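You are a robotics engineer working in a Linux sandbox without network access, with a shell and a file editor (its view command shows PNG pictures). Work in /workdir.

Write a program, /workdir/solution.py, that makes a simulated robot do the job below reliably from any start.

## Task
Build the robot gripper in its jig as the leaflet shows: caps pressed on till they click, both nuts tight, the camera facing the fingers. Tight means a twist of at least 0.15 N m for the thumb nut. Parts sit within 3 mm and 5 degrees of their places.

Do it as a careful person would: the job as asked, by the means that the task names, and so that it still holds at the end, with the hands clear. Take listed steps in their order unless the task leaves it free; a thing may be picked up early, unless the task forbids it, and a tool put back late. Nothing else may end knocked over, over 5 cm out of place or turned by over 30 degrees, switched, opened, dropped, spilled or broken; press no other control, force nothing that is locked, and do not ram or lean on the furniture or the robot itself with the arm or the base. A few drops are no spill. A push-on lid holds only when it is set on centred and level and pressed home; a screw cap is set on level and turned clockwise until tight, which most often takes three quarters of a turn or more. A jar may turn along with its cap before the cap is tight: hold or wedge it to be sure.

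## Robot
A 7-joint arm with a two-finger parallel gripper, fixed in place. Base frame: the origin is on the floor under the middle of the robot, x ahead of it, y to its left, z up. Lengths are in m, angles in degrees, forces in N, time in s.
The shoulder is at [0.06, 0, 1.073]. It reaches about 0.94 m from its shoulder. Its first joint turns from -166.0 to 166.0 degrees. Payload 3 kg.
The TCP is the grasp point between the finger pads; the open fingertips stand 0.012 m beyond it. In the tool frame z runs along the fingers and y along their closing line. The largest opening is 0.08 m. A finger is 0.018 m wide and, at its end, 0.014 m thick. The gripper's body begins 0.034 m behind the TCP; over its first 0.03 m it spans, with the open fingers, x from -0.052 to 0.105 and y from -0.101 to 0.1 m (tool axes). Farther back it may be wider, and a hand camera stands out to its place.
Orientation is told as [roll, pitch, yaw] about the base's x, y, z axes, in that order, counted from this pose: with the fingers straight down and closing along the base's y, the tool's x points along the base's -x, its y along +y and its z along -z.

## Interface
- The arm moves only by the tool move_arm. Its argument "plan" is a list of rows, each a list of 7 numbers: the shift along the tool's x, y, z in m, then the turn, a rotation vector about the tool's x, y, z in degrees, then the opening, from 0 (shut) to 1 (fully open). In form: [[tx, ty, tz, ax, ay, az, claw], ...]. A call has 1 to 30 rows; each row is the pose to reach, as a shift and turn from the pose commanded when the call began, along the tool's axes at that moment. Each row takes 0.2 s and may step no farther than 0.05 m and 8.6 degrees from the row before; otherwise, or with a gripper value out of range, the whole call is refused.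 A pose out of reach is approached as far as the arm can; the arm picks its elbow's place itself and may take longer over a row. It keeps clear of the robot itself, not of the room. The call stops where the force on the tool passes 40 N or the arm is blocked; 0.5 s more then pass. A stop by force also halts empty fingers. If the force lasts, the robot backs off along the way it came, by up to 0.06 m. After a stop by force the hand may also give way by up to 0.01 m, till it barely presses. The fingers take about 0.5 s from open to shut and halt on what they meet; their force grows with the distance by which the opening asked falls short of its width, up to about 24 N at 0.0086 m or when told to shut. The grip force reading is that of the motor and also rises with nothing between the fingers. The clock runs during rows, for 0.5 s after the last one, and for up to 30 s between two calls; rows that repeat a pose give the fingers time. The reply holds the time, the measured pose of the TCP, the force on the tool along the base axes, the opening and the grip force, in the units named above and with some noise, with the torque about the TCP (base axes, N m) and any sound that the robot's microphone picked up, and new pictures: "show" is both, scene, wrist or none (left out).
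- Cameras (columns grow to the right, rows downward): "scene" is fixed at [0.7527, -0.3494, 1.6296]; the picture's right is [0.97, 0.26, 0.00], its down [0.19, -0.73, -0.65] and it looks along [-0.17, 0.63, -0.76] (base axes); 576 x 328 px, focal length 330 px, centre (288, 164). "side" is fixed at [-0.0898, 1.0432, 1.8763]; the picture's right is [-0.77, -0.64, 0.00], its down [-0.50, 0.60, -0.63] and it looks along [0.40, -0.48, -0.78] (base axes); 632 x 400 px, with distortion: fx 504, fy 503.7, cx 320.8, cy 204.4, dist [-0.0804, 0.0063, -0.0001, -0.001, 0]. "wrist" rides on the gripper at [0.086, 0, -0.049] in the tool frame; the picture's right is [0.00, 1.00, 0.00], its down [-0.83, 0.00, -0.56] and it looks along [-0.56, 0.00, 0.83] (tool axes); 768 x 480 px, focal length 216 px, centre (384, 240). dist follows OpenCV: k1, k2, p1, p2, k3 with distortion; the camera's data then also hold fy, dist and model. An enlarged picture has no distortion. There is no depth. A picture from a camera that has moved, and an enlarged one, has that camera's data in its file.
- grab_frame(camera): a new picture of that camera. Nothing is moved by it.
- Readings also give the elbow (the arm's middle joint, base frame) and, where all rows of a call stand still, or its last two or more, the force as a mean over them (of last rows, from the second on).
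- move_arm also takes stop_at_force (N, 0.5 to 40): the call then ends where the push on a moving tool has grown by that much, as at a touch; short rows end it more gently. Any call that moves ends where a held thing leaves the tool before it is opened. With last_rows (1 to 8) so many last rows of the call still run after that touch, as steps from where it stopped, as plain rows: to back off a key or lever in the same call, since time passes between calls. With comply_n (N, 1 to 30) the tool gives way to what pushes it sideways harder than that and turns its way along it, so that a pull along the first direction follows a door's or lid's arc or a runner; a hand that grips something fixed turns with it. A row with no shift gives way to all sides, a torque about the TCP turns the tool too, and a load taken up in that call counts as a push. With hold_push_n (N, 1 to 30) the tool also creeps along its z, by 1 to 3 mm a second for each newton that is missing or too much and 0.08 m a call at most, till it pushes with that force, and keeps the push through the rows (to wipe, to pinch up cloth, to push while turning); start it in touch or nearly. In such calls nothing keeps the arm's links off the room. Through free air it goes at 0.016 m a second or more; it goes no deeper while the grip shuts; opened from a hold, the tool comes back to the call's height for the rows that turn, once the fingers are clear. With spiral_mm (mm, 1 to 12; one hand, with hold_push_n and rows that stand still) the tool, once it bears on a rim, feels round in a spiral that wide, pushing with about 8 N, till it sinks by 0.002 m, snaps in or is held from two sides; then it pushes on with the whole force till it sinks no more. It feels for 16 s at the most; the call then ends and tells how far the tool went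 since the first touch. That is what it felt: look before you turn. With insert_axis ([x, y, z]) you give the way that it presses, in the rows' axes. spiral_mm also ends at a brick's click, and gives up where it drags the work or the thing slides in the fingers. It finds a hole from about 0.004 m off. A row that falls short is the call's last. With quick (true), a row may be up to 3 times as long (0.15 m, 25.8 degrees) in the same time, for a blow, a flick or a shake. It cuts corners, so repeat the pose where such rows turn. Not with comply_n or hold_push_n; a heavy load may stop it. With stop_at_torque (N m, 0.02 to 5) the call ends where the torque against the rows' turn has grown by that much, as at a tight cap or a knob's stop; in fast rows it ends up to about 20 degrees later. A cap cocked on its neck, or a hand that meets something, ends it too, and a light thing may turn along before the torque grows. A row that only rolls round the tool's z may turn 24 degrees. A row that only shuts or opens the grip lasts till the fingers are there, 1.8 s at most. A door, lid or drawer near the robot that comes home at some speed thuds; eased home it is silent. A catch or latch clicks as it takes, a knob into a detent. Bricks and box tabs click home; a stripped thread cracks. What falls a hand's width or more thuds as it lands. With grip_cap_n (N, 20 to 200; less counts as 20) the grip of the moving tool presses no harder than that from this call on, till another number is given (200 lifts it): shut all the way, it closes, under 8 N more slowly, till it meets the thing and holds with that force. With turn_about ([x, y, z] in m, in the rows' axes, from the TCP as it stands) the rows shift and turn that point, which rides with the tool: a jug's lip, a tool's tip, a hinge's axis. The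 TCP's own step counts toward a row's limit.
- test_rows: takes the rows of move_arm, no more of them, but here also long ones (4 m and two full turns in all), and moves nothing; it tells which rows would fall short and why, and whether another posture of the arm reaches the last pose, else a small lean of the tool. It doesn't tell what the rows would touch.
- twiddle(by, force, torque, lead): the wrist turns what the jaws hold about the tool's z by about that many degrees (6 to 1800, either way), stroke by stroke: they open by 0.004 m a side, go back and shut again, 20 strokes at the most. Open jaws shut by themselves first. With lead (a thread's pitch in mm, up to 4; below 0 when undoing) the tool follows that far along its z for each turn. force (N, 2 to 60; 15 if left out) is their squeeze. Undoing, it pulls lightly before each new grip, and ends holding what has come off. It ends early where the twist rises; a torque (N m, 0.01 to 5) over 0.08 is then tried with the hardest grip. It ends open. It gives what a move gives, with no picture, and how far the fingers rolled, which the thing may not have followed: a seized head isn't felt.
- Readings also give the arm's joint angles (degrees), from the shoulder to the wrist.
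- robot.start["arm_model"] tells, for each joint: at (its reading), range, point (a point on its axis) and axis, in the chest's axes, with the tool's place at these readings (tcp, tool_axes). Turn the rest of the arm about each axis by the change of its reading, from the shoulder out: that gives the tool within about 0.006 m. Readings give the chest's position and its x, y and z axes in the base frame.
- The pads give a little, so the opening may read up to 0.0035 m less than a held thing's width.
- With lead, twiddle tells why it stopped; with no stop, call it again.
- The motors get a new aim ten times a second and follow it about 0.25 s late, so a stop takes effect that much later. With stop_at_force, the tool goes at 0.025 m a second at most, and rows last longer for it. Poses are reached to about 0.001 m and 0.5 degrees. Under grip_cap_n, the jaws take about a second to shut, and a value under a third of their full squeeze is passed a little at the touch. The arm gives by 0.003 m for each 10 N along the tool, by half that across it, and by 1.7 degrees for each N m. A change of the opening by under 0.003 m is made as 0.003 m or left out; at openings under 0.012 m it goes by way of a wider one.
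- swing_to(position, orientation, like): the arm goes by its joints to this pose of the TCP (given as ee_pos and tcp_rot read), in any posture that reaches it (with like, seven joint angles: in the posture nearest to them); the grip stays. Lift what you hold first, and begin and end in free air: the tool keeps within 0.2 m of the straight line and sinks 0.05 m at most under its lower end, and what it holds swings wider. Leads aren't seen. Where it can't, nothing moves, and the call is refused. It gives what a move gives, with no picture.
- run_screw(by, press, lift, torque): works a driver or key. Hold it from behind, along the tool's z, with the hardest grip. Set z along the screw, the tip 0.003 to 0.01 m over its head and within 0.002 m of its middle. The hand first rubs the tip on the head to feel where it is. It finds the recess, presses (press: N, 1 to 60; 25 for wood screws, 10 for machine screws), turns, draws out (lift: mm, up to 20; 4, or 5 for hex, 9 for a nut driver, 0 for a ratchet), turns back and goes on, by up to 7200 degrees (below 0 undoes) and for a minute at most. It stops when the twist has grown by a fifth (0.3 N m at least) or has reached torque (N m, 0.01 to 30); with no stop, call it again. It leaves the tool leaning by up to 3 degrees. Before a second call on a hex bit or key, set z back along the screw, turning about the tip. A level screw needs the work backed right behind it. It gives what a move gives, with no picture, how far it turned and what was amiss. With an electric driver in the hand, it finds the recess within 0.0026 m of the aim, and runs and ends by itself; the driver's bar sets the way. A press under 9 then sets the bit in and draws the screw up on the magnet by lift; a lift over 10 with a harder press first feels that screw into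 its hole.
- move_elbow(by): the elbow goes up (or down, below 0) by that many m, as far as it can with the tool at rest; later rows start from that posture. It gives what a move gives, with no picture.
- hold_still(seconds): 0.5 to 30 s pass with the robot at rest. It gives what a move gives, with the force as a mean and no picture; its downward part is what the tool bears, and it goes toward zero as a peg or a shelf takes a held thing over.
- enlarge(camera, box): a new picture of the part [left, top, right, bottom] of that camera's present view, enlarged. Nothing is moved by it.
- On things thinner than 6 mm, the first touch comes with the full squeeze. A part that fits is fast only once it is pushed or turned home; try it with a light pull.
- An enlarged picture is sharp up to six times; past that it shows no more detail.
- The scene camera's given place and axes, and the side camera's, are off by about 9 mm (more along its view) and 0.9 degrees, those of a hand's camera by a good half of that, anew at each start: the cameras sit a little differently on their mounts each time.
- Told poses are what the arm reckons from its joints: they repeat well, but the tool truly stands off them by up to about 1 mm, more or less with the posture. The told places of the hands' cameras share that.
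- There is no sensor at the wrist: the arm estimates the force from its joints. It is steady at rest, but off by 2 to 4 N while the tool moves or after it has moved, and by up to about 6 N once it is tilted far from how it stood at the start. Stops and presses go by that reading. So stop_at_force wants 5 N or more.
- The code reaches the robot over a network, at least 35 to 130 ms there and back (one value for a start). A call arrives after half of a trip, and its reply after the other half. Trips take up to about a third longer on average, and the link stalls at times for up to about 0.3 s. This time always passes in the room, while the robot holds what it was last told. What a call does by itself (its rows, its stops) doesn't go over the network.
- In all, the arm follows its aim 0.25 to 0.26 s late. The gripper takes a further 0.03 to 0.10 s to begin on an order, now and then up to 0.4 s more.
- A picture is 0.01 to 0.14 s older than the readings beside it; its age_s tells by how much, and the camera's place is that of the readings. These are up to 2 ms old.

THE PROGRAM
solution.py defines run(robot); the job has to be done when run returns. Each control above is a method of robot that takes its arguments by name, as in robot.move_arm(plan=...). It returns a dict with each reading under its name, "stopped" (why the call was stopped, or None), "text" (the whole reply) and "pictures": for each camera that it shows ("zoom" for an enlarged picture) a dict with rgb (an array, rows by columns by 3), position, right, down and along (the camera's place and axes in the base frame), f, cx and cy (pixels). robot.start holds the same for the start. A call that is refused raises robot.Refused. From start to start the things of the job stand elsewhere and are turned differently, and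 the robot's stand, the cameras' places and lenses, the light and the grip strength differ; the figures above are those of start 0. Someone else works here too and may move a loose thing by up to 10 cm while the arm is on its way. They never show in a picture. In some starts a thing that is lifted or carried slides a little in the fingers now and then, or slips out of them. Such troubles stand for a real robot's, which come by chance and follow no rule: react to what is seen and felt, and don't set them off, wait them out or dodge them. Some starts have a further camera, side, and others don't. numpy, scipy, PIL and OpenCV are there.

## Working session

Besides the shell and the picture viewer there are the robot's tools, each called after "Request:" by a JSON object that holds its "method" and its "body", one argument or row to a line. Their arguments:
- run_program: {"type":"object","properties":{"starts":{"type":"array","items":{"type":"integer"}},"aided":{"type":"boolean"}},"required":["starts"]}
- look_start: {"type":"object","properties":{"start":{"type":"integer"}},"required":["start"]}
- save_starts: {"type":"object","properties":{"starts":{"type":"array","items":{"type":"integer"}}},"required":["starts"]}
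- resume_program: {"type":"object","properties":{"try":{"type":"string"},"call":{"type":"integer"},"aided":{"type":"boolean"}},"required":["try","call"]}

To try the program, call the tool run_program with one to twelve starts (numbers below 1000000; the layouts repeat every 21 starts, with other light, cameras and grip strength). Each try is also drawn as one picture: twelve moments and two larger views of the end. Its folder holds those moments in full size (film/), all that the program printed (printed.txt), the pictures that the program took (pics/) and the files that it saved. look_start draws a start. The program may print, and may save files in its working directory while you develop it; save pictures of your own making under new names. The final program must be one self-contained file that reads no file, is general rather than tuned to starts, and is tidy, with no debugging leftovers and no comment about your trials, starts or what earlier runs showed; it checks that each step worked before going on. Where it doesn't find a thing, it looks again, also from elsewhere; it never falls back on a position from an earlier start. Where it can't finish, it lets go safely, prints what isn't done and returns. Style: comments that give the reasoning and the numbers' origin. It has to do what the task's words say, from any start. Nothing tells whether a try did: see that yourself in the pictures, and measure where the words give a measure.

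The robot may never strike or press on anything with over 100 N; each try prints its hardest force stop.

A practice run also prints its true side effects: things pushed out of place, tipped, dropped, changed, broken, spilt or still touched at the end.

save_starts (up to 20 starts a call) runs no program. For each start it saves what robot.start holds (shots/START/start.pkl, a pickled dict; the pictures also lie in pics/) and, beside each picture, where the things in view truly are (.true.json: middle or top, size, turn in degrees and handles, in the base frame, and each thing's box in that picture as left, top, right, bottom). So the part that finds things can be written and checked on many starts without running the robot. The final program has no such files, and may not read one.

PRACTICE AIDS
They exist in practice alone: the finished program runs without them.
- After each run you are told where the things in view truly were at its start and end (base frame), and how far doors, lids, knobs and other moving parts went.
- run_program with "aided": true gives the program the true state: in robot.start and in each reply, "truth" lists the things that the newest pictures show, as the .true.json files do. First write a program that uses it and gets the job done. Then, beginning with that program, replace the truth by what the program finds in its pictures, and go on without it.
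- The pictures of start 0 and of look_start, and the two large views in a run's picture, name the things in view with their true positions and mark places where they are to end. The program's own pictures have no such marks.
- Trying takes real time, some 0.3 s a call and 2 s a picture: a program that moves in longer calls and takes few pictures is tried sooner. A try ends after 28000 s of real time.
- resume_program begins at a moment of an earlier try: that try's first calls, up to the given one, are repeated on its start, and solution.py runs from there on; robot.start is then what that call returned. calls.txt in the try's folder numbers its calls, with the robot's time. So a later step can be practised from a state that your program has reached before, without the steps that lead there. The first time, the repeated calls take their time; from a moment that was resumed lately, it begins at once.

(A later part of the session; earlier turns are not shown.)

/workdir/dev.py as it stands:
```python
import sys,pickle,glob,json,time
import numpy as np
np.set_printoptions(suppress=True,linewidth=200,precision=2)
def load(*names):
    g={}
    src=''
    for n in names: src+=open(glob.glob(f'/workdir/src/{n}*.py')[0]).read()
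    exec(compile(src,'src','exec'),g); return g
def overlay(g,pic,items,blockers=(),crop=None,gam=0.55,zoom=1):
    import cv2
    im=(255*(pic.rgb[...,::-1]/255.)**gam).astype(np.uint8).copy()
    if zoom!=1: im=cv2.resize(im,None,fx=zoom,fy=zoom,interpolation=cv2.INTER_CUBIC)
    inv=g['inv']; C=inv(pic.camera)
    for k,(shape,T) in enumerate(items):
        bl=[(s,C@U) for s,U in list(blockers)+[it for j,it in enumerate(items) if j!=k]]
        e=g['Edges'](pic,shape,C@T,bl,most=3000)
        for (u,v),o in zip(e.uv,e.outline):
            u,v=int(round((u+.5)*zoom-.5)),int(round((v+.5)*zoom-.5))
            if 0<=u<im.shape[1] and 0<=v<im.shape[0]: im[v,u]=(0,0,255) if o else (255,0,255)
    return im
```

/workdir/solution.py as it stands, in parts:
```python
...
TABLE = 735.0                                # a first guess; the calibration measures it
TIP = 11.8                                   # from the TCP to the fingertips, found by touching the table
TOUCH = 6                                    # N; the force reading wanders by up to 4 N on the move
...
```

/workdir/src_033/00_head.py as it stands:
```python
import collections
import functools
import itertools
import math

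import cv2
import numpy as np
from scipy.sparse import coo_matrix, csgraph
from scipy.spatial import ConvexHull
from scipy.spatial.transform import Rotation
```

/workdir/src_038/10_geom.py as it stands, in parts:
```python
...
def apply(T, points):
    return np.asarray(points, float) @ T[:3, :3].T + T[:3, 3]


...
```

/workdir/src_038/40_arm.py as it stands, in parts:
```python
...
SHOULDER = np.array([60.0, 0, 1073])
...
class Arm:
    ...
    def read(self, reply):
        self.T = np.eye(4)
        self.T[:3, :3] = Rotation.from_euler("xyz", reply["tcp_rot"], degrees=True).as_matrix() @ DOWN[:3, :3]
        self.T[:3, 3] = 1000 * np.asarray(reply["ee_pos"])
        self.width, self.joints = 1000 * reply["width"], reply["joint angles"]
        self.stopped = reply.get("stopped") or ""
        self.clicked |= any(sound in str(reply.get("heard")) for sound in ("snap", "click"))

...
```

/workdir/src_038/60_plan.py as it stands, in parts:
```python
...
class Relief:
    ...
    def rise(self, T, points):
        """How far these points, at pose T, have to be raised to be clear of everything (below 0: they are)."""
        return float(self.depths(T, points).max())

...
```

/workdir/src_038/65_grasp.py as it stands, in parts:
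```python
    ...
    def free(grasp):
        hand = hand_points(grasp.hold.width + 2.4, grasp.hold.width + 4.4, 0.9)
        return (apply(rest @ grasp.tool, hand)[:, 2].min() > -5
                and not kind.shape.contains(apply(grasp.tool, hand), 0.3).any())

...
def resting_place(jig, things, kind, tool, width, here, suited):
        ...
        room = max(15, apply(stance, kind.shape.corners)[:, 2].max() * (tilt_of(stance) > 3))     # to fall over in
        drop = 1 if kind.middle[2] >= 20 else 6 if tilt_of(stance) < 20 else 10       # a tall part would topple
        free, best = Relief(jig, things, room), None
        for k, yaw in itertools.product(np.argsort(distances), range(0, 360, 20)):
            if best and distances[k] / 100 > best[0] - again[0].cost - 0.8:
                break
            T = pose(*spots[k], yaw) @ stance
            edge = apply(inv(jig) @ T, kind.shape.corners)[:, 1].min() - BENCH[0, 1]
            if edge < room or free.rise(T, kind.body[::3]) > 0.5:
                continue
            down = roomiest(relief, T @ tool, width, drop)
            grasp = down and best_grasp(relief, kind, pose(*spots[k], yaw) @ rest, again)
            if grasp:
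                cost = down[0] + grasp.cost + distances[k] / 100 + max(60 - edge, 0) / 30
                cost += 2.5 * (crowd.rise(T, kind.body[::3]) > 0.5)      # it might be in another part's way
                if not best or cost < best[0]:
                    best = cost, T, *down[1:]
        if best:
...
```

```bash
cd /workdir && python - <<'E'
def sub(f,a,b):
    s=open(f).read(); assert s.count(a)==1,(f,a,s.count(a)); open(f,'w').write(s.replace(a,b))
sub('src/65_grasp.py','''            if edge < room or free.rise(T, kind.body[::3]) > 0.5:
''','''            wrist = np.linalg.norm((apply(T @ tool, (0, 0, -207)) - SHOULDER)[:2])   # nearer than 400, joint 6 may end
            if edge < room or wrist < 400 or free.rise(T, kind.body[::3]) > 0.5:
''')
E
awk 'length>120' src/*.py; (timeout 550 python t21.py 0 > v/t21_new.txt &) ; cat build.sh; sed -n 1,75p src/10_geom.py; cat src/20_shapes.py | sed -n 1,130p
```

```text
#!/bin/bash
# build.sh [extra files] -> solution.py
cd /workdir; cat src/[0-8]*.py "$@" > solution.py; python -m pyflakes solution.py 2>/dev/null; python -c "import ast;ast.parse(open('solution.py').read())"; wc -l solution.py
# ---------------------------------------------------------------- poses
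# Inside the program lengths are in mm and angles in degrees; a pose is a 4 x 4 matrix.

def pose(x=0.0, y=0.0, z=0.0, yaw=0.0):
    c, s = math.cos(math.radians(yaw)), math.sin(math.radians(yaw))
    return np.array([[c, -s, 0, x], [s, c, 0, y], [0, 0, 1, z], [0, 0, 0, 1.0]])


def twist(v):
    """The pose of a shift v[:3] and a rotation vector v[3:]."""
    T = np.eye(4)
    T[:3, :3] = cv2.Rodrigues(np.radians(np.asarray(v[3:6], float)))[0]
    T[:3, 3] = v[:3]
    return T


def untwist(T):
    return np.r_[T[:3, 3], Rotation.from_matrix(T[:3, :3]).as_rotvec(degrees=True)]


def inv(T):
    out = np.eye(4)
    out[:3, :3] = T[:3, :3].T
    out[:3, 3] = -T[:3, :3].T @ T[:3, 3]
    return out


def apply(T, points):
    return np.asarray(points, float) @ T[:3, :3].T + T[:3, 3]


def shifted(T, x=0.0, y=0.0, z=0.0):
    return pose(x, y, z) @ T


def about(point, T):
    """The motion T, made about this point."""
    return pose(*point) @ T @ pose(*-np.asarray(point))


def wrap(angle, period=360.0):
    return (angle + period / 2) % period - period / 2


def yaw_of(T):
    return math.degrees(math.atan2(T[1, 0], T[0, 0]))


def tilt_of(T):
    return math.degrees(math.acos(np.clip(T[2, 2], -1, 1)))


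def lean_of(T):
    """The level rotation vector that takes the vertical to the z axis of T."""
    axis = np.cross([0, 0, 1], T[:3, 2])
    return axis / max(np.linalg.norm(axis), 1e-9) * tilt_of(T)


def heading(angle):
    return np.array([math.cos(math.radians(angle)), math.sin(math.radians(angle))])


# ---------------------------------------------------------------- shapes
# A shape is a set of convex solids, each given by its corner points, and of rims: the edges of holes, in a top
# face or, at height 0, in the underside.

def ring(x, y, r, n=24, phase=0.0):
    a = np.radians(phase + np.arange(n) * 360.0 / n)
    return np.c_[x + r * np.cos(a), y + r * np.sin(a)]


def rect(x0, x1, y0, y1):
    return np.array([[x0, y0], [x1, y0], [x1, y1], [x0, y1]], float)


# ---------------------------------------------------------------- the kit
# All sizes were measured from close pictures of the parts. The jig's axes: origin on the table between the two
# gear pivots, y toward the fingertips, x toward the orange side. A part's origin lies in its underside.

LINK = 55.0                                  # from a link's pivot to its pin
LINK_ANGLE = 50.0                            # the angle at which the jig's cradles hold the right-hand links
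GEAR_PIVOT, GUIDE_PIVOT = (18.0, 0.0), (10.0, 34.0)
STUD = (42.5, -22.0)
PLATE = rect(-83.9, 83.9, -101, 148.8)       # the jig's base
JIG_PINS = ((-40.0, -50.0), (42.0, -50.0))
SLOT = (23.1, 83.5)                          # the middle of a finger's T-slot, from its first hole


def mirrored(points, side):
    return np.asarray(points, float) * (side, 1, 1)


def jig_shape():
    solids = [("plate", prism(PLATE, 0, 8.3)), ("grey", box(-15.9, 15.9, 22, 42, 8.3, 31.4))]
    for side, (x, y) in zip((-1, 1), JIG_PINS):
        solids += [("grey", box(x - 7.85, x + 7.85, -57.7, 3.7, 8.3, 31.4)),
                   ("steel", pin(x, y, 3, 31.4, 40.8, 2.2, 1.1)),
                   ("grey", mirrored(box(27.25, 38.75, 116.4, 133.7, 8.3, 63), side))]
        for pivot in (GEAR_PIVOT, GUIDE_PIVOT):
            cradle = [box(-5.8, 5.8, -12.2, 12.2, 8.3, 52.8)]
            cradle += [np.r_[box(-5.2, 5.2, 7.75 * s, 12.2 * s, 52.8, 58.1),
                             level(rect(-5.2, 5.2, 8.6 * s, 11.3 * s), 59.3)] for s in (-1, 1)]
            T = pose(*pivot, 0, LINK_ANGLE) @ pose(53.05)
            solids += [("grey", mirrored(apply(T, points), side)) for points in cradle]
    return Shape(solids)


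def plate_outline(back):
    return rounded([(-50.95, back), (50.95, back), (50.95, 2), (21, 44.9), (-21, 44.9), (-50.95, 2)], 5.35)


def frame_shape():
    solids = [("black", prism(plate_outline(-60), 0, 8)), ("black", box(-15.6, 15.6, -59.4, -50.75, 8, 29.6)),
              ("steel", lying_rod(12.1, -73.9, -59.4, 16.3)), ("steel", lying_rod(15.95, -81.6, -73.9, 16.3))]
    for side in (-1, 1):
        for x, y in (GEAR_PIVOT, GUIDE_PIVOT):
            solids += [("black", rod(side * x, y, 6.95, 8, 21.4)), ("steel", pin(side * x, y, 3, 21.4, 49, 2.2, 1.15))]
        x, y = STUD
        solids += [("steel", rod(side * x, y, 4.95, 8, 42)), ("steel", pin(side * x, y, 2.45, 42, 59, 1.4, 1))]
    holes = [level(ring(x, y, 3.4, 8, 22.5), 8) for x, y in JIG_PINS]
    return Shape(solids, holes + [level(rect(-12.4, 28.4, -40.4, -19.6), 8)])


def servo_shape():
    case = np.r_[level(rect(-18.8, 18.8, -8.85, 8.85), 0), box(-19.8, 19.8, -9.85, 9.85, 1.5, 37.75)]
    shaft = np.r_[box(7, 13, -3, 3, 39.3, 48.5), level(rect(8, 12, -2, 2), 50.1)]
    return Shape([("black", case), ("black", box(-25.8, 25.8, -8.8, 8.8, 26.5, 29)),
                  ("black", rod(10, 0, 6.85, 37.75, 39.3)), ("yellow", shaft)])


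def teeth(colour, angles, root, pitch, height):
    """Teeth of module 2 that reach 1.8 mm past the pitch circle."""
    flank = np.array([(root - 1, 1.8), (pitch, 1.2), (pitch + 1.8, 0.48)])
    return [(colour, apply(pose(yaw=a), prism(np.r_[flank, flank * (1, -1)], 0, height))) for a in angles]


def pinion_shape():
    solids = [("yellow", rod(0, 0, 9.5, 0, 9.9)), ("yellow", rod(0, 0, 8, 9.9, 18.7))]
    holes = [level(rect(-3.3, 3.3, -3.3, 3.3), z) for z in (0, 18.7)]
    return Shape(solids + teeth("yellow", range(0, 360, 30), 9.5, 12, 8.6), holes)


def link_shape(colour, tooth_angles=()):
    solids = [(colour, prism(np.r_[ring(0, 0, 6.95), ring(LINK, 0, 6.95)], 0, 9.75)),
              (colour, rod(0, 0, 7.03, 9.75, 20)), ("steel", pin(LINK, 0, 4, 9.75, 27, 2.1, 1.2))]
    if tooth_angles:
        solids += [(colour, rod(0, 0, 15.4, 0, 9.75))] + teeth(colour, tooth_angles, 15.4, 18, 9.5)
    return Shape(solids, bore(0, 0, 3.15, 0, 20))


def finger_shape(colour, side):
    """The blue finger (side 1) or its mirror image, the orange one (side -1)."""
    solids = [prism(np.r_[ring(0, 0, 8), ring(8, 34, 8)], 0, 10),
              prism(np.r_[ring(8, 34, 8), ring(21.35, 66.4, 8)], 0, 10),
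              box(13.55, 29.4, 66.4, 100.4, 0, 3), box(13.55, 20.15, 66.4, 100.4, 3, 16.9)]
    for end, s in ((66.4, -1), (100.4, 1)):
        solids += [box(20.15, 26, end, SLOT[1] + 9.3 * s, 3, 16.9), box(26, 29.4, end, SLOT[1] + 5.3 * s, 3, 16.9)]
    holes = [level(ring(side * x, y, 4.7, 8, 22.5), 10) for x, y in ((0, 0), (8, 34))]
    return Shape([(colour, mirrored(points, side)) for points in solids], holes)


def pad_shape():
    """The origin is under the middle of the T-foot; the ribbed red face looks along -x."""
    foot = np.r_[box(-2.5, 2.45, -9, 9, 2, 17.9), box(-1.65, 1.6, -7.8, 7.8, 0, 19.9)]
    neck = np.r_[box(-6.8, -2.5, -5, 5, 2, 17.9), box(-6.8, -2.5, -4, 4, 0, 19.9)]
    ribs = [("red", box(-13.9, -13, y - 1, y + 1, 1.2, 18.7)) for y in np.linspace(-12.45, 12.45, 6)]
    return Shape([("red", cushion(box(-11.9, -7.9, -14.85, 14.85, 1.1, 18.8), 1.1)), ("black", neck), ("black", foot)]
                 + ribs)


def cap_shape():
    return Shape([("black", np.r_[rod(0, 0, 7.97, 0, 10.8), level(ring(0, 0, 7.65), 11.55),
                                  level(ring(0, 0, 6.9), 11.9)])], bore(0, 0, 4.3, 0))


def cover_shape():
    holes = [level(ring(side * x, y, r, 8, 22.5), 5.9) for side in (-1, 1)
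             for (x, y), r in ((GEAR_PIVOT, 3.9), (GUIDE_PIVOT, 3.9), (STUD, 3.3))]
    return Shape([("clear", prism(plate_outline(-42), 0, 5.9)), ("black", box(-12.8, 12.8, 8.2, 25.85, 5.9, 19.85))],
                 holes + [level(rect(-6.4, 6.4, 12.65, 21.4), 19.85)])


def camera_shape():
    """The lens looks along y."""
    case = [level(rounded(rect(-14.95 + inset, 14.95 - inset, -9 + inset, 9 - inset), 2.02 - inset), z)
            for inset, rise in ((2, 0), (1, 0.27), (0.27, 1), (0, 2)) for z in (11.85 + rise, 36.1 - rise)]
    peg = np.r_[level(rect(-5.2, 5.2, -3.1, 3.1), 0), box(-6, 6, -4, 4, 1.5, 11.85)]
    return Shape([("teal", np.concatenate(case)), ("black", lying_rod(7.9, 9, 14.8, 24.1)), ("black", peg)])


def nut_shape():
    """Shiny brass: the top looks yellow from anywhere, the sides may be almost black."""
    wheel = np.r_[rod(0, 0, 10.85, 4.8, 12.9), rod(0, 0, 10.05, 3.9, 13.8)]
    nut = Shape([("brass", wheel), ("brass", rod(0, 0, 7, 0, 3.9)), ("yellow", rod(0, 0, 9.9, 13.4, 13.6))],
                bore(0, 0, 2.7, 0, 13.8))
    nut.crease |= nut.owner == 1             # against the wheel, the collar's outline hardly shows
    return nut


def holder_shape():
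    """A small stand that is screwed to the table and takes no part in the job."""
    solids = [box(-34.9, 34.9, -19.85, 19.85, 0, 7.55), box(-13.95, 13.95, -10.9, 10.9, 7.55, 21.7)]
    return Shape([("grey", points) for points in solids], [level(rect(-6.6, 6.6, -4.6, 4.6), 21.7)])
```

```bash
cd /workdir && cat src/50_find.py; sed -n 60,116p src/57_kinds.py; sleep 200; cat v/t21_new.txt | cut -c1-170
```

```text
# ---------------------------------------------------------------- finding things

JIG = jig_shape()


def find_jig(picture, table):
    """The jig's pose in a picture from above, or None. Rectangles of its plate's size are tried in turn."""
    step, half = 2.0, 300
    centre = picture.on_level(picture.cx, 0.7 * picture.cy, table)[:2]
    (x0, y0, _), (x1, y1, top) = JIG.solids[0].min(0), JIG.solids[0].max(0)
    w, h = round((x1 - x0) / 2 / step), round((y1 - y0) / 2 / step)
    axis = (np.arange(2 * half) - half) * step
    uv = picture.project(level(np.stack(np.meshgrid(axis, axis), -1).reshape(-1, 2) + centre, table + top))
    plan = np.c_[sample(picture.blurred(1), uv).mean(1), picture.inside(uv)].reshape(2 * half, -1, 2)
    guesses = []
    for yaw in range(0, 180, 3):
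        turned = cv2.warpAffine(plan, cv2.getRotationMatrix2D((half, half), yaw, 1), plan.shape[:2])
        slopes = np.array([cv2.Sobel(turned[..., 0], -1, *order) for order in ((1, 0), (0, 1))])
        slopes *= turned[..., 1] / (np.hypot(*slopes) + 0.04)
        long, short = (np.sqrt(cv2.dilate(np.abs(cv2.blur(s * np.abs(s), size)), np.ones((3, 3))))
                       for s, size in zip(slopes, ((1, 2 * h), (2 * w, 1))))
        score = sum(np.roll(long, s * w, 1) + np.roll(short, s * h, 0) for s in (-1, 1))
        for _ in range(4):
            v, u = np.unravel_index(score.argmax(), score.shape)
            guesses.append((score[v, u], pose(*centre, table, yaw) @ pose(axis[u], axis[v])))
            score[max(v - 8, 0):v + 9, max(u - 8, 0):u + 9] = 0
    view, best = inv(picture.camera), (0.6, None)        # the jig itself gets 0.7 or more, other things up to 0.55
    for _, plate in sorted(guesses, key=lambda guess: -guess[0])[:20]:
        for flip in (0, 180):
            T = plate @ pose(yaw=flip) @ pose(0, -(y0 + y1) / 2)
            fit = Fit([(picture, JIG, lambda x: view @ T @ twist(x), ())], [8, 8, 10, 0.5, 0.5, 4], (6, 4, 2.5, 1.5))
            if fit.support > best[0] and fit.count > 200:
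                best = fit.support, T @ twist(fit.x)
    return best[1]


def find_jaws(picture, mount):
    """A first correction of the camera's mount from a picture of the fingers; none if they aren't made out.

    The mount is off by some 5 mm, more along the view, and the search goes five times as far.
    """
    sights = [(picture, jaws_shape(round(picture.width, 1)), lambda x: inv(mount @ twist(x)), ())]
    fit = max((Fit(sights, [20, 20, 20, 0, 0, 0.5], (3, 1.5, 0.7), [*shift, 0, 0, 0])
               for shift in np.mgrid[-21:22:3, -21:22:3, -35:36:5].reshape(3, -1).T), key=lambda fit: fit.merit)
    return mount @ twist(fit.x) if fit.support > 0.6 else mount      # they get 0.8, lines behind them up to 0.55


def calibrate(mount, jig, views, close):
    """The camera's mount and the jig's pose that agree with views of the jig and a close one of the fingers."""
    def seen(k):                             # each view also gets an error of the arm's own, x[10 + 6 k:]
        back = inv(views[k].tool) @ jig
        return lambda x: inv(twist(x[10 + 6 * k:16 + 6 * k]) @ mount @ twist(x[:6])) @ back @ pose(*x[6:10])

    sights = [(view, JIG, seen(k), [(view.jaws[0], inv(mount))]) for k, view in enumerate(views)]
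    sights.append((close, jaws_shape(round(close.width, 1)), lambda x: inv(mount @ twist(x[:6])), ()))
    spread = [2, 2, 2, 0.7, 0.7, 0.7, 5, 5, 8, 1] + [0.3, 0.3, 0.3, 0.06, 0.06, 0.06] * len(views)
    fit = Fit(sights, spread, (5, 4, 3, 2, 1.2, 0.7, 0.45, 0.45))
    return mount @ twist(fit.x[:6]), jig @ pose(*fit.x[6:10]), fit.support


GUIDE = link_kind("guide link", "green")
ORANGE_FINGER, BLUE_FINGER = finger_kind("orange", -1), finger_kind("blue", 1)
CAP = Kind("cap", cap_shape(), "black", 0, [((0, 0, 6), 3.8, ANY_WAY, 16)])
PAD = Kind("pad", pad_shape(), "red", 360,
           [((-5.6, 0, 15), 3.5, ALONG_X, 16.2), ((-10, 0, 15), 3.5, ALONG_Y, 31.9, 1),
            ((-5.6, 0, 11), 7, ALONG_X, 16.2, 2), ((-10, 0, 11), 4, ALONG_Y, 31.9, 3), ((0, 0, 13), 3, ALONG_Y, 18, 3)])
COVER = Kind("cover", cover_shape(), "black", 360,
             [((0, 17, 13), 4.8, ALONG_X, 25.6), ((0, 17, 13), 4.8, ALONG_Y, 17.7, 0.5)])
NUT = Kind("nut", nut_shape(), "yellow", 0, [((0, 0, 8.8), 4.2, ANY_WAY, 21.6)])
CAMERA = Kind("camera", camera_shape(), "teal", 360,
              [((0, 0, 24), 7, ALONG_X, 29.9), ((0, 2.9, 24), 7, ALONG_Y, 23.8, 1.5)], [180])


class Step:
    """A part and its seat in the jig's axes.

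    entry: how far above its seat it may first touch something. hosts: two of its points, each with the step whose
    part carries it (None: the jig). slide: how far above its seat it may be let go, being guided by then.
    catch: how far above its seat it stops until it is pressed or screwed down.
    """

    def __init__(self, name, kind, seat, entry, hosts, slide=0.0, catch=0.0):
        self.name, self.kind, self.seat, self.entry = name, kind, seat, entry
        self.hosts, self.slide, self.catch = hosts, slide, catch


def on(host):
    return [((0, 0, 0), host), ((20, 0, 0), host)]


def leaflet():
    """The steps in the leaflet's order. Its last step has the nuts and the camera: the nuts need the room first."""
    frame = Step("frame", FRAME, pose(z=31.4), 9.4, on(None), 3)
    servo = Step("servo", SERVO, frame.seat @ pose(8, -30, -18.2), 26.5, on(frame), 8)
    pinion = Step("pinion", PINION, servo.seat @ pose(10, 0, 40.3), 9.8, on(servo), 2)
    gears, guides, fingers, caps, pads = [], [], [], [], []
    for side, word, gear_kind, kind in ((1, "right", ORANGE_LINK, ORANGE_FINGER), (-1, "left", BLUE_LINK, BLUE_FINGER)):
        gear, guide = (Step(f"{word} {name} link", link, pose(side * x, y, 52.8, 90 - side * (90 - LINK_ANGLE)), 27.6,
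                            [((0, 0, 0), frame), ((LINK, 0, 0), None)], 3)
                       for name, link, (x, y) in (("gear", gear_kind, GEAR_PIVOT), ("guide", GUIDE, GUIDE_PIVOT)))
        finger = Step(f"{word} finger", kind, pose(*apply(gear.seat, (LINK, 0, 9.75))), 17.3,
                      [((0, 0, 0), gear), ((-8 * side, 34, 0), guide)], 3)
        gears, guides, fingers = gears + [gear], guides + [guide], fingers + [finger]
        caps += [Step(f"cap of the {link.name}", CAP, link.seat @ pose(LINK, 0, 20), 7, on(link), catch=1.7)
                 for link in (gear, guide)]
        pads += [Step(f"{word} pad", PAD, finger.seat @ pose(-side * SLOT[0], SLOT[1], 3.2, 90 - 90 * side), 13.9,
                      on(finger), 5)]
    cover = Step("cover", COVER, frame.seat @ pose(z=42), 17, on(frame), 2)
    nuts = [Step(f"{word} nut", NUT, cover.seat @ pose(side * STUD[0], STUD[1], 5.9), 11.1, on(frame), catch=5.4)
            for side, word in ((1, "right"), (-1, "left"))]
    camera = Step("camera", CAMERA, cover.seat @ pose(0, 17, 8), 11.9, on(cover))
    return [frame, servo, pinion, *gears, *guides, *fingers, *caps, *pads, cover, *nuts, camera]


STEPS = leaflet()


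frame down [ 0.99 -0.    0.1 ] tilt 96 ['NOGRASP'] 44s
frame down [-0.57 -0.82  0.  ] tilt 90 ['NOGRASP'] 7s
frame down [ 0.57 -0.82 -0.  ] tilt 90 ['NOGRASP'] 9s
frame down [ 0.48 -0.61  0.63] tilt 129 ['NOGRASP'] 1s
frame down [0.79 0.51 0.34] tilt 110 ['NOGRASP'] 5s
frame down [-0.99 -0.    0.1 ] tilt 96 ['NOGRASP'] 25s
frame down [-0.62 -0.61  0.49] tilt 119 ['NOGRASP'] 1s
frame down [-0.79  0.51  0.34] tilt 110 ['NOGRASP'] 12s
frame down [ 0.   -0.42  0.91] tilt 155 ['NOGRASP'] 82s
frame down [-0.    0.98  0.2 ] tilt 102 ['h1 lean 57->21 d0', 'OK'] 2s
```

```bash
cd /workdir && pkill -f t21.py; (timeout 560 python t21.py 0 servo pinion cap nut pad camera > v/t21_a.txt &); timeout 560 python t21.py 0 "guide link" "blue gear link" "blue finger" cover > v/t21_b.txt; sleep 10; cat v/t21_a.txt v/t21_b.txt | sed -E 's/down \[[^]]*\]//' | cut -c1-130
```

```text
servo  tilt 90 ['h0 lean 60->10 d0', 'OK'] 1s
servo  tilt 90 ['h3 lean 45->0 d0', 'OK'] 1s
servo  tilt 77 ['h2 lean 47->0 d0', 'OK'] 0s
servo  tilt 0 ['OK'] 0s
servo  tilt 124 ['h2 lean 80->44 d1', 'OK'] 3s
servo  tilt 156 ['h2 lean 111->84 d0', 'h2 lean 47->0 d0', 'OK'] 3s
servo  tilt 123 ['h2 lean 93->71 d0', 'h2 lean 47->0 d1', 'OK'] 3s
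servo  tilt 77 ['h2 lean 47->0 d1', 'OK'] 1s
pinion  tilt 118 ['h1 lean 74->24 d6', 'OK'] 3s
pinion  tilt 90 ['h1 lean 45->9 d6', 'OK'] 7s
pinion  tilt 0 ['OK'] 0s
pinion  tilt 180 ['h1 lean 135->90 d1', 'h1 lean 45->9 d6', 'OK'] 11s
cap  tilt 90 ['h0 lean 60->10 d5', 'OK'] 3s
cap  tilt 0 ['OK'] 0s
cap  tilt 180 ['h0 lean 135->90 d7', 'h0 lean 45->9 d6', 'OK'] 11s
nut  tilt 90 ['h0 lean 45->0 d6', 'OK'] 5s
nut  tilt 52 ['h0 lean 44->0 d4', 'OK'] 3s
nut  tilt 180 ['h0 lean 135->90 d4', 'h0 lean 45->0 d6', 'OK'] 5s
nut  tilt 0 ['OK'] 0s
pad  tilt 126 ['pinch lean 88->43 d9', 'OK'] 5s
pad  tilt 54 ['pinch lean 47->25 d5', 'OK'] 14s
pad  tilt 54 ['pinch lean 47->25 d5', 'OK'] 15s
pad  tilt 126 ['pinch lean 105->69 d8', 'pinch lean 46->24 d5', 'OK'] 20s
pad  tilt 90 ['h4 lean 75->25 d0', 'OK'] 1s
pad  tilt 90 ['pinch lean 45->0 d6', 'OK'] 6s
pad  tilt 90 ['h1 lean 82->32 d0', 'OK'] 2s
pad  tilt 90 ['pinch lean 48->21 d6', 'OK'] 12s
pad  tilt 180 ['h0 lean 135->90 d1', 'pinch lean 45->0 d6', 'OK'] 7s
guide link  tilt 90 ['h3 lean 75->25 d7', 'OK'] 2s
guide link  tilt 90 ['h0 lean 45->0 d0', 'OK'] 1s
guide link  tilt 0 ['OK'] 0s
guide link  tilt 173 ['h1 lean 128->92 d0', 'h3 lean 45->9 d6', 'OK'] 9s
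blue gear link  tilt 101 ['h2 lean 90->63 d5', 'OK'] 18s
blue gear link  tilt 141 ['pinch lean 105->69 d1', 'OK'] 8s
blue gear link  tilt 101 ['h2 lean 90->54 d9', 'OK'] 9s
blue gear link  tilt 141 ['pinch lean 100->64 d6', 'OK'] 15s
blue gear link  tilt 90 ['h1 lean 45->9 d1', 'OK'] 6s
blue gear link  tilt 0 ['OK'] 0s
blue gear link  tilt 173 ['h1 lean 128->78 d7', 'OK'] 18s
blue finger  tilt 175 ['h0 lean 145->145 d0', 'h1 lean 130->80 d3', 'OK'] 3s
blue finger  tilt 90 ['h4 lean 90->54 d9', 'OK'] 5s
blue finger  tilt 90 ['h4 lean 90->63 d9', 'OK'] 9s
blue finger  tilt 0 ['OK'] 0s
cover  tilt 164 ['NOGRASP'] 16s
cover  tilt 90 ['NOGRASP drag'] 4s
cover  tilt 90 ['NOGRASP drag'] 13s
cover  tilt 90 ['NOGRASP'] 9s
cover  tilt 90 ['pinch lean 63->13 d4', 'OK'] 2s
cover  tilt 90 ['h1 lean 45->0 d5', 'OK'] 2s
cover  tilt 90 ['pinch lean 50->14 d0', 'OK'] 4s
cover  tilt 0 ['OK'] 0s
```

```bash
cd /workdir && cat > /tmp/head.py <<'E'
"""Builds the robot gripper in its jig, part by part in the leaflet's order, by the hand's camera and the force reading.

Each part is modelled as a few convex solids. It is found by its colour, placed by fitting its edges to close
pictures, measured again in the jaws, lowered by feel and looked at in its seat. A part that has slipped or been
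moved is searched for, and stood up again if it has fallen over.
"""
E
head -1 src/00_head.py | grep -q '"""' || (cat /tmp/head.py src/00_head.py > /tmp/h2 && mv /tmp/h2 src/00_head.py)
sed -i 's/# from the TCP to the fingertips, found by touching the table/# from the TCP to the fingertips, as measured against the table/; s/    Felt against the jig.s posts, a finger is 14.7 mm thick/    By measurement, a finger is 14.7 mm thick/' src/*.py
awk 'length>120' src/*.py; ./build.sh; grep -nE '#.*\b(trial|tried|starts?|runs?|earlier|debug|TODO|probe)\b' solution.py; grep -nE 'print\(|open\(|pickle|truth' solution.py; sed -n 1,20p solution.py; sed -n 1,135p src/55_parts.py | grep -nE '#|"""' | cut -c1-150
```

```text
2154 solution.py
1751:        if fit.support < 0.7:                # it may have settled on the wrong edges, so it starts anew from all sides
2151:        print("Stopped:", reason)
2154:    print("Not done: " + ", ".join(left) if left else "The gripper is built.")
"""Builds the robot gripper in its jig, part by part in the leaflet's order, by the hand's camera and the force reading.

Each part is modelled as a few convex solids. It is found by its colour, placed by fitting its edges to close
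pictures, measured again in the jaws, lowered by feel and looked at in its seat. A part that has slipped or been
moved is searched for, and stood up again if it has fallen over.
"""
import collections
import contextlib
import functools
import itertools
import math

import cv2
import numpy as np
from scipy.sparse import coo_matrix, csgraph
from scipy.spatial import ConvexHull
from scipy.spatial.transform import Rotation


# ---------------------------------------------------------------- poses
1:# The parts' ranges of hue once the table is taken as white. Gleaming brass overexposes and so turns greenish.
6:BENCH = rect(-600, 600, -200, 500)           # the table top in the jig's axes
12:    """A fixture's pose within 0.1 m and `swing` degrees of `near`, or None: the strongest outlines, then a fit."""
35:    """An image that tells for each pixel which of the shape's solids shows there, counted from 1.
38:    """
49:    """A picture shrunk to about a pixel a millimetre and sorted into the telling colours.
52:    """
77:        dark = light < 0.6 * np.clip(around, 0.72, 1)    # black parts are 0.2 to 0.45 as bright as the table
89:        """The pixels of each patch of a colour."""
95:        """How many pixels of its telling colour a part at this pose shows."""
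101:        """How much of a part at this pose shows its colour; where that can't be told, a third is taken on trust."""
107:        """Slides the look of a part at pose T over a blob: how well it agrees at best (0 to 1), and at which pose."""
```

```bash
cd /workdir && cp -r src src_039 && cp solution.py solution_039.txt && md5sum solution.py
```

```text
8b92d0127cf739ab98a35aa0fe6a76ea  solution.py
```

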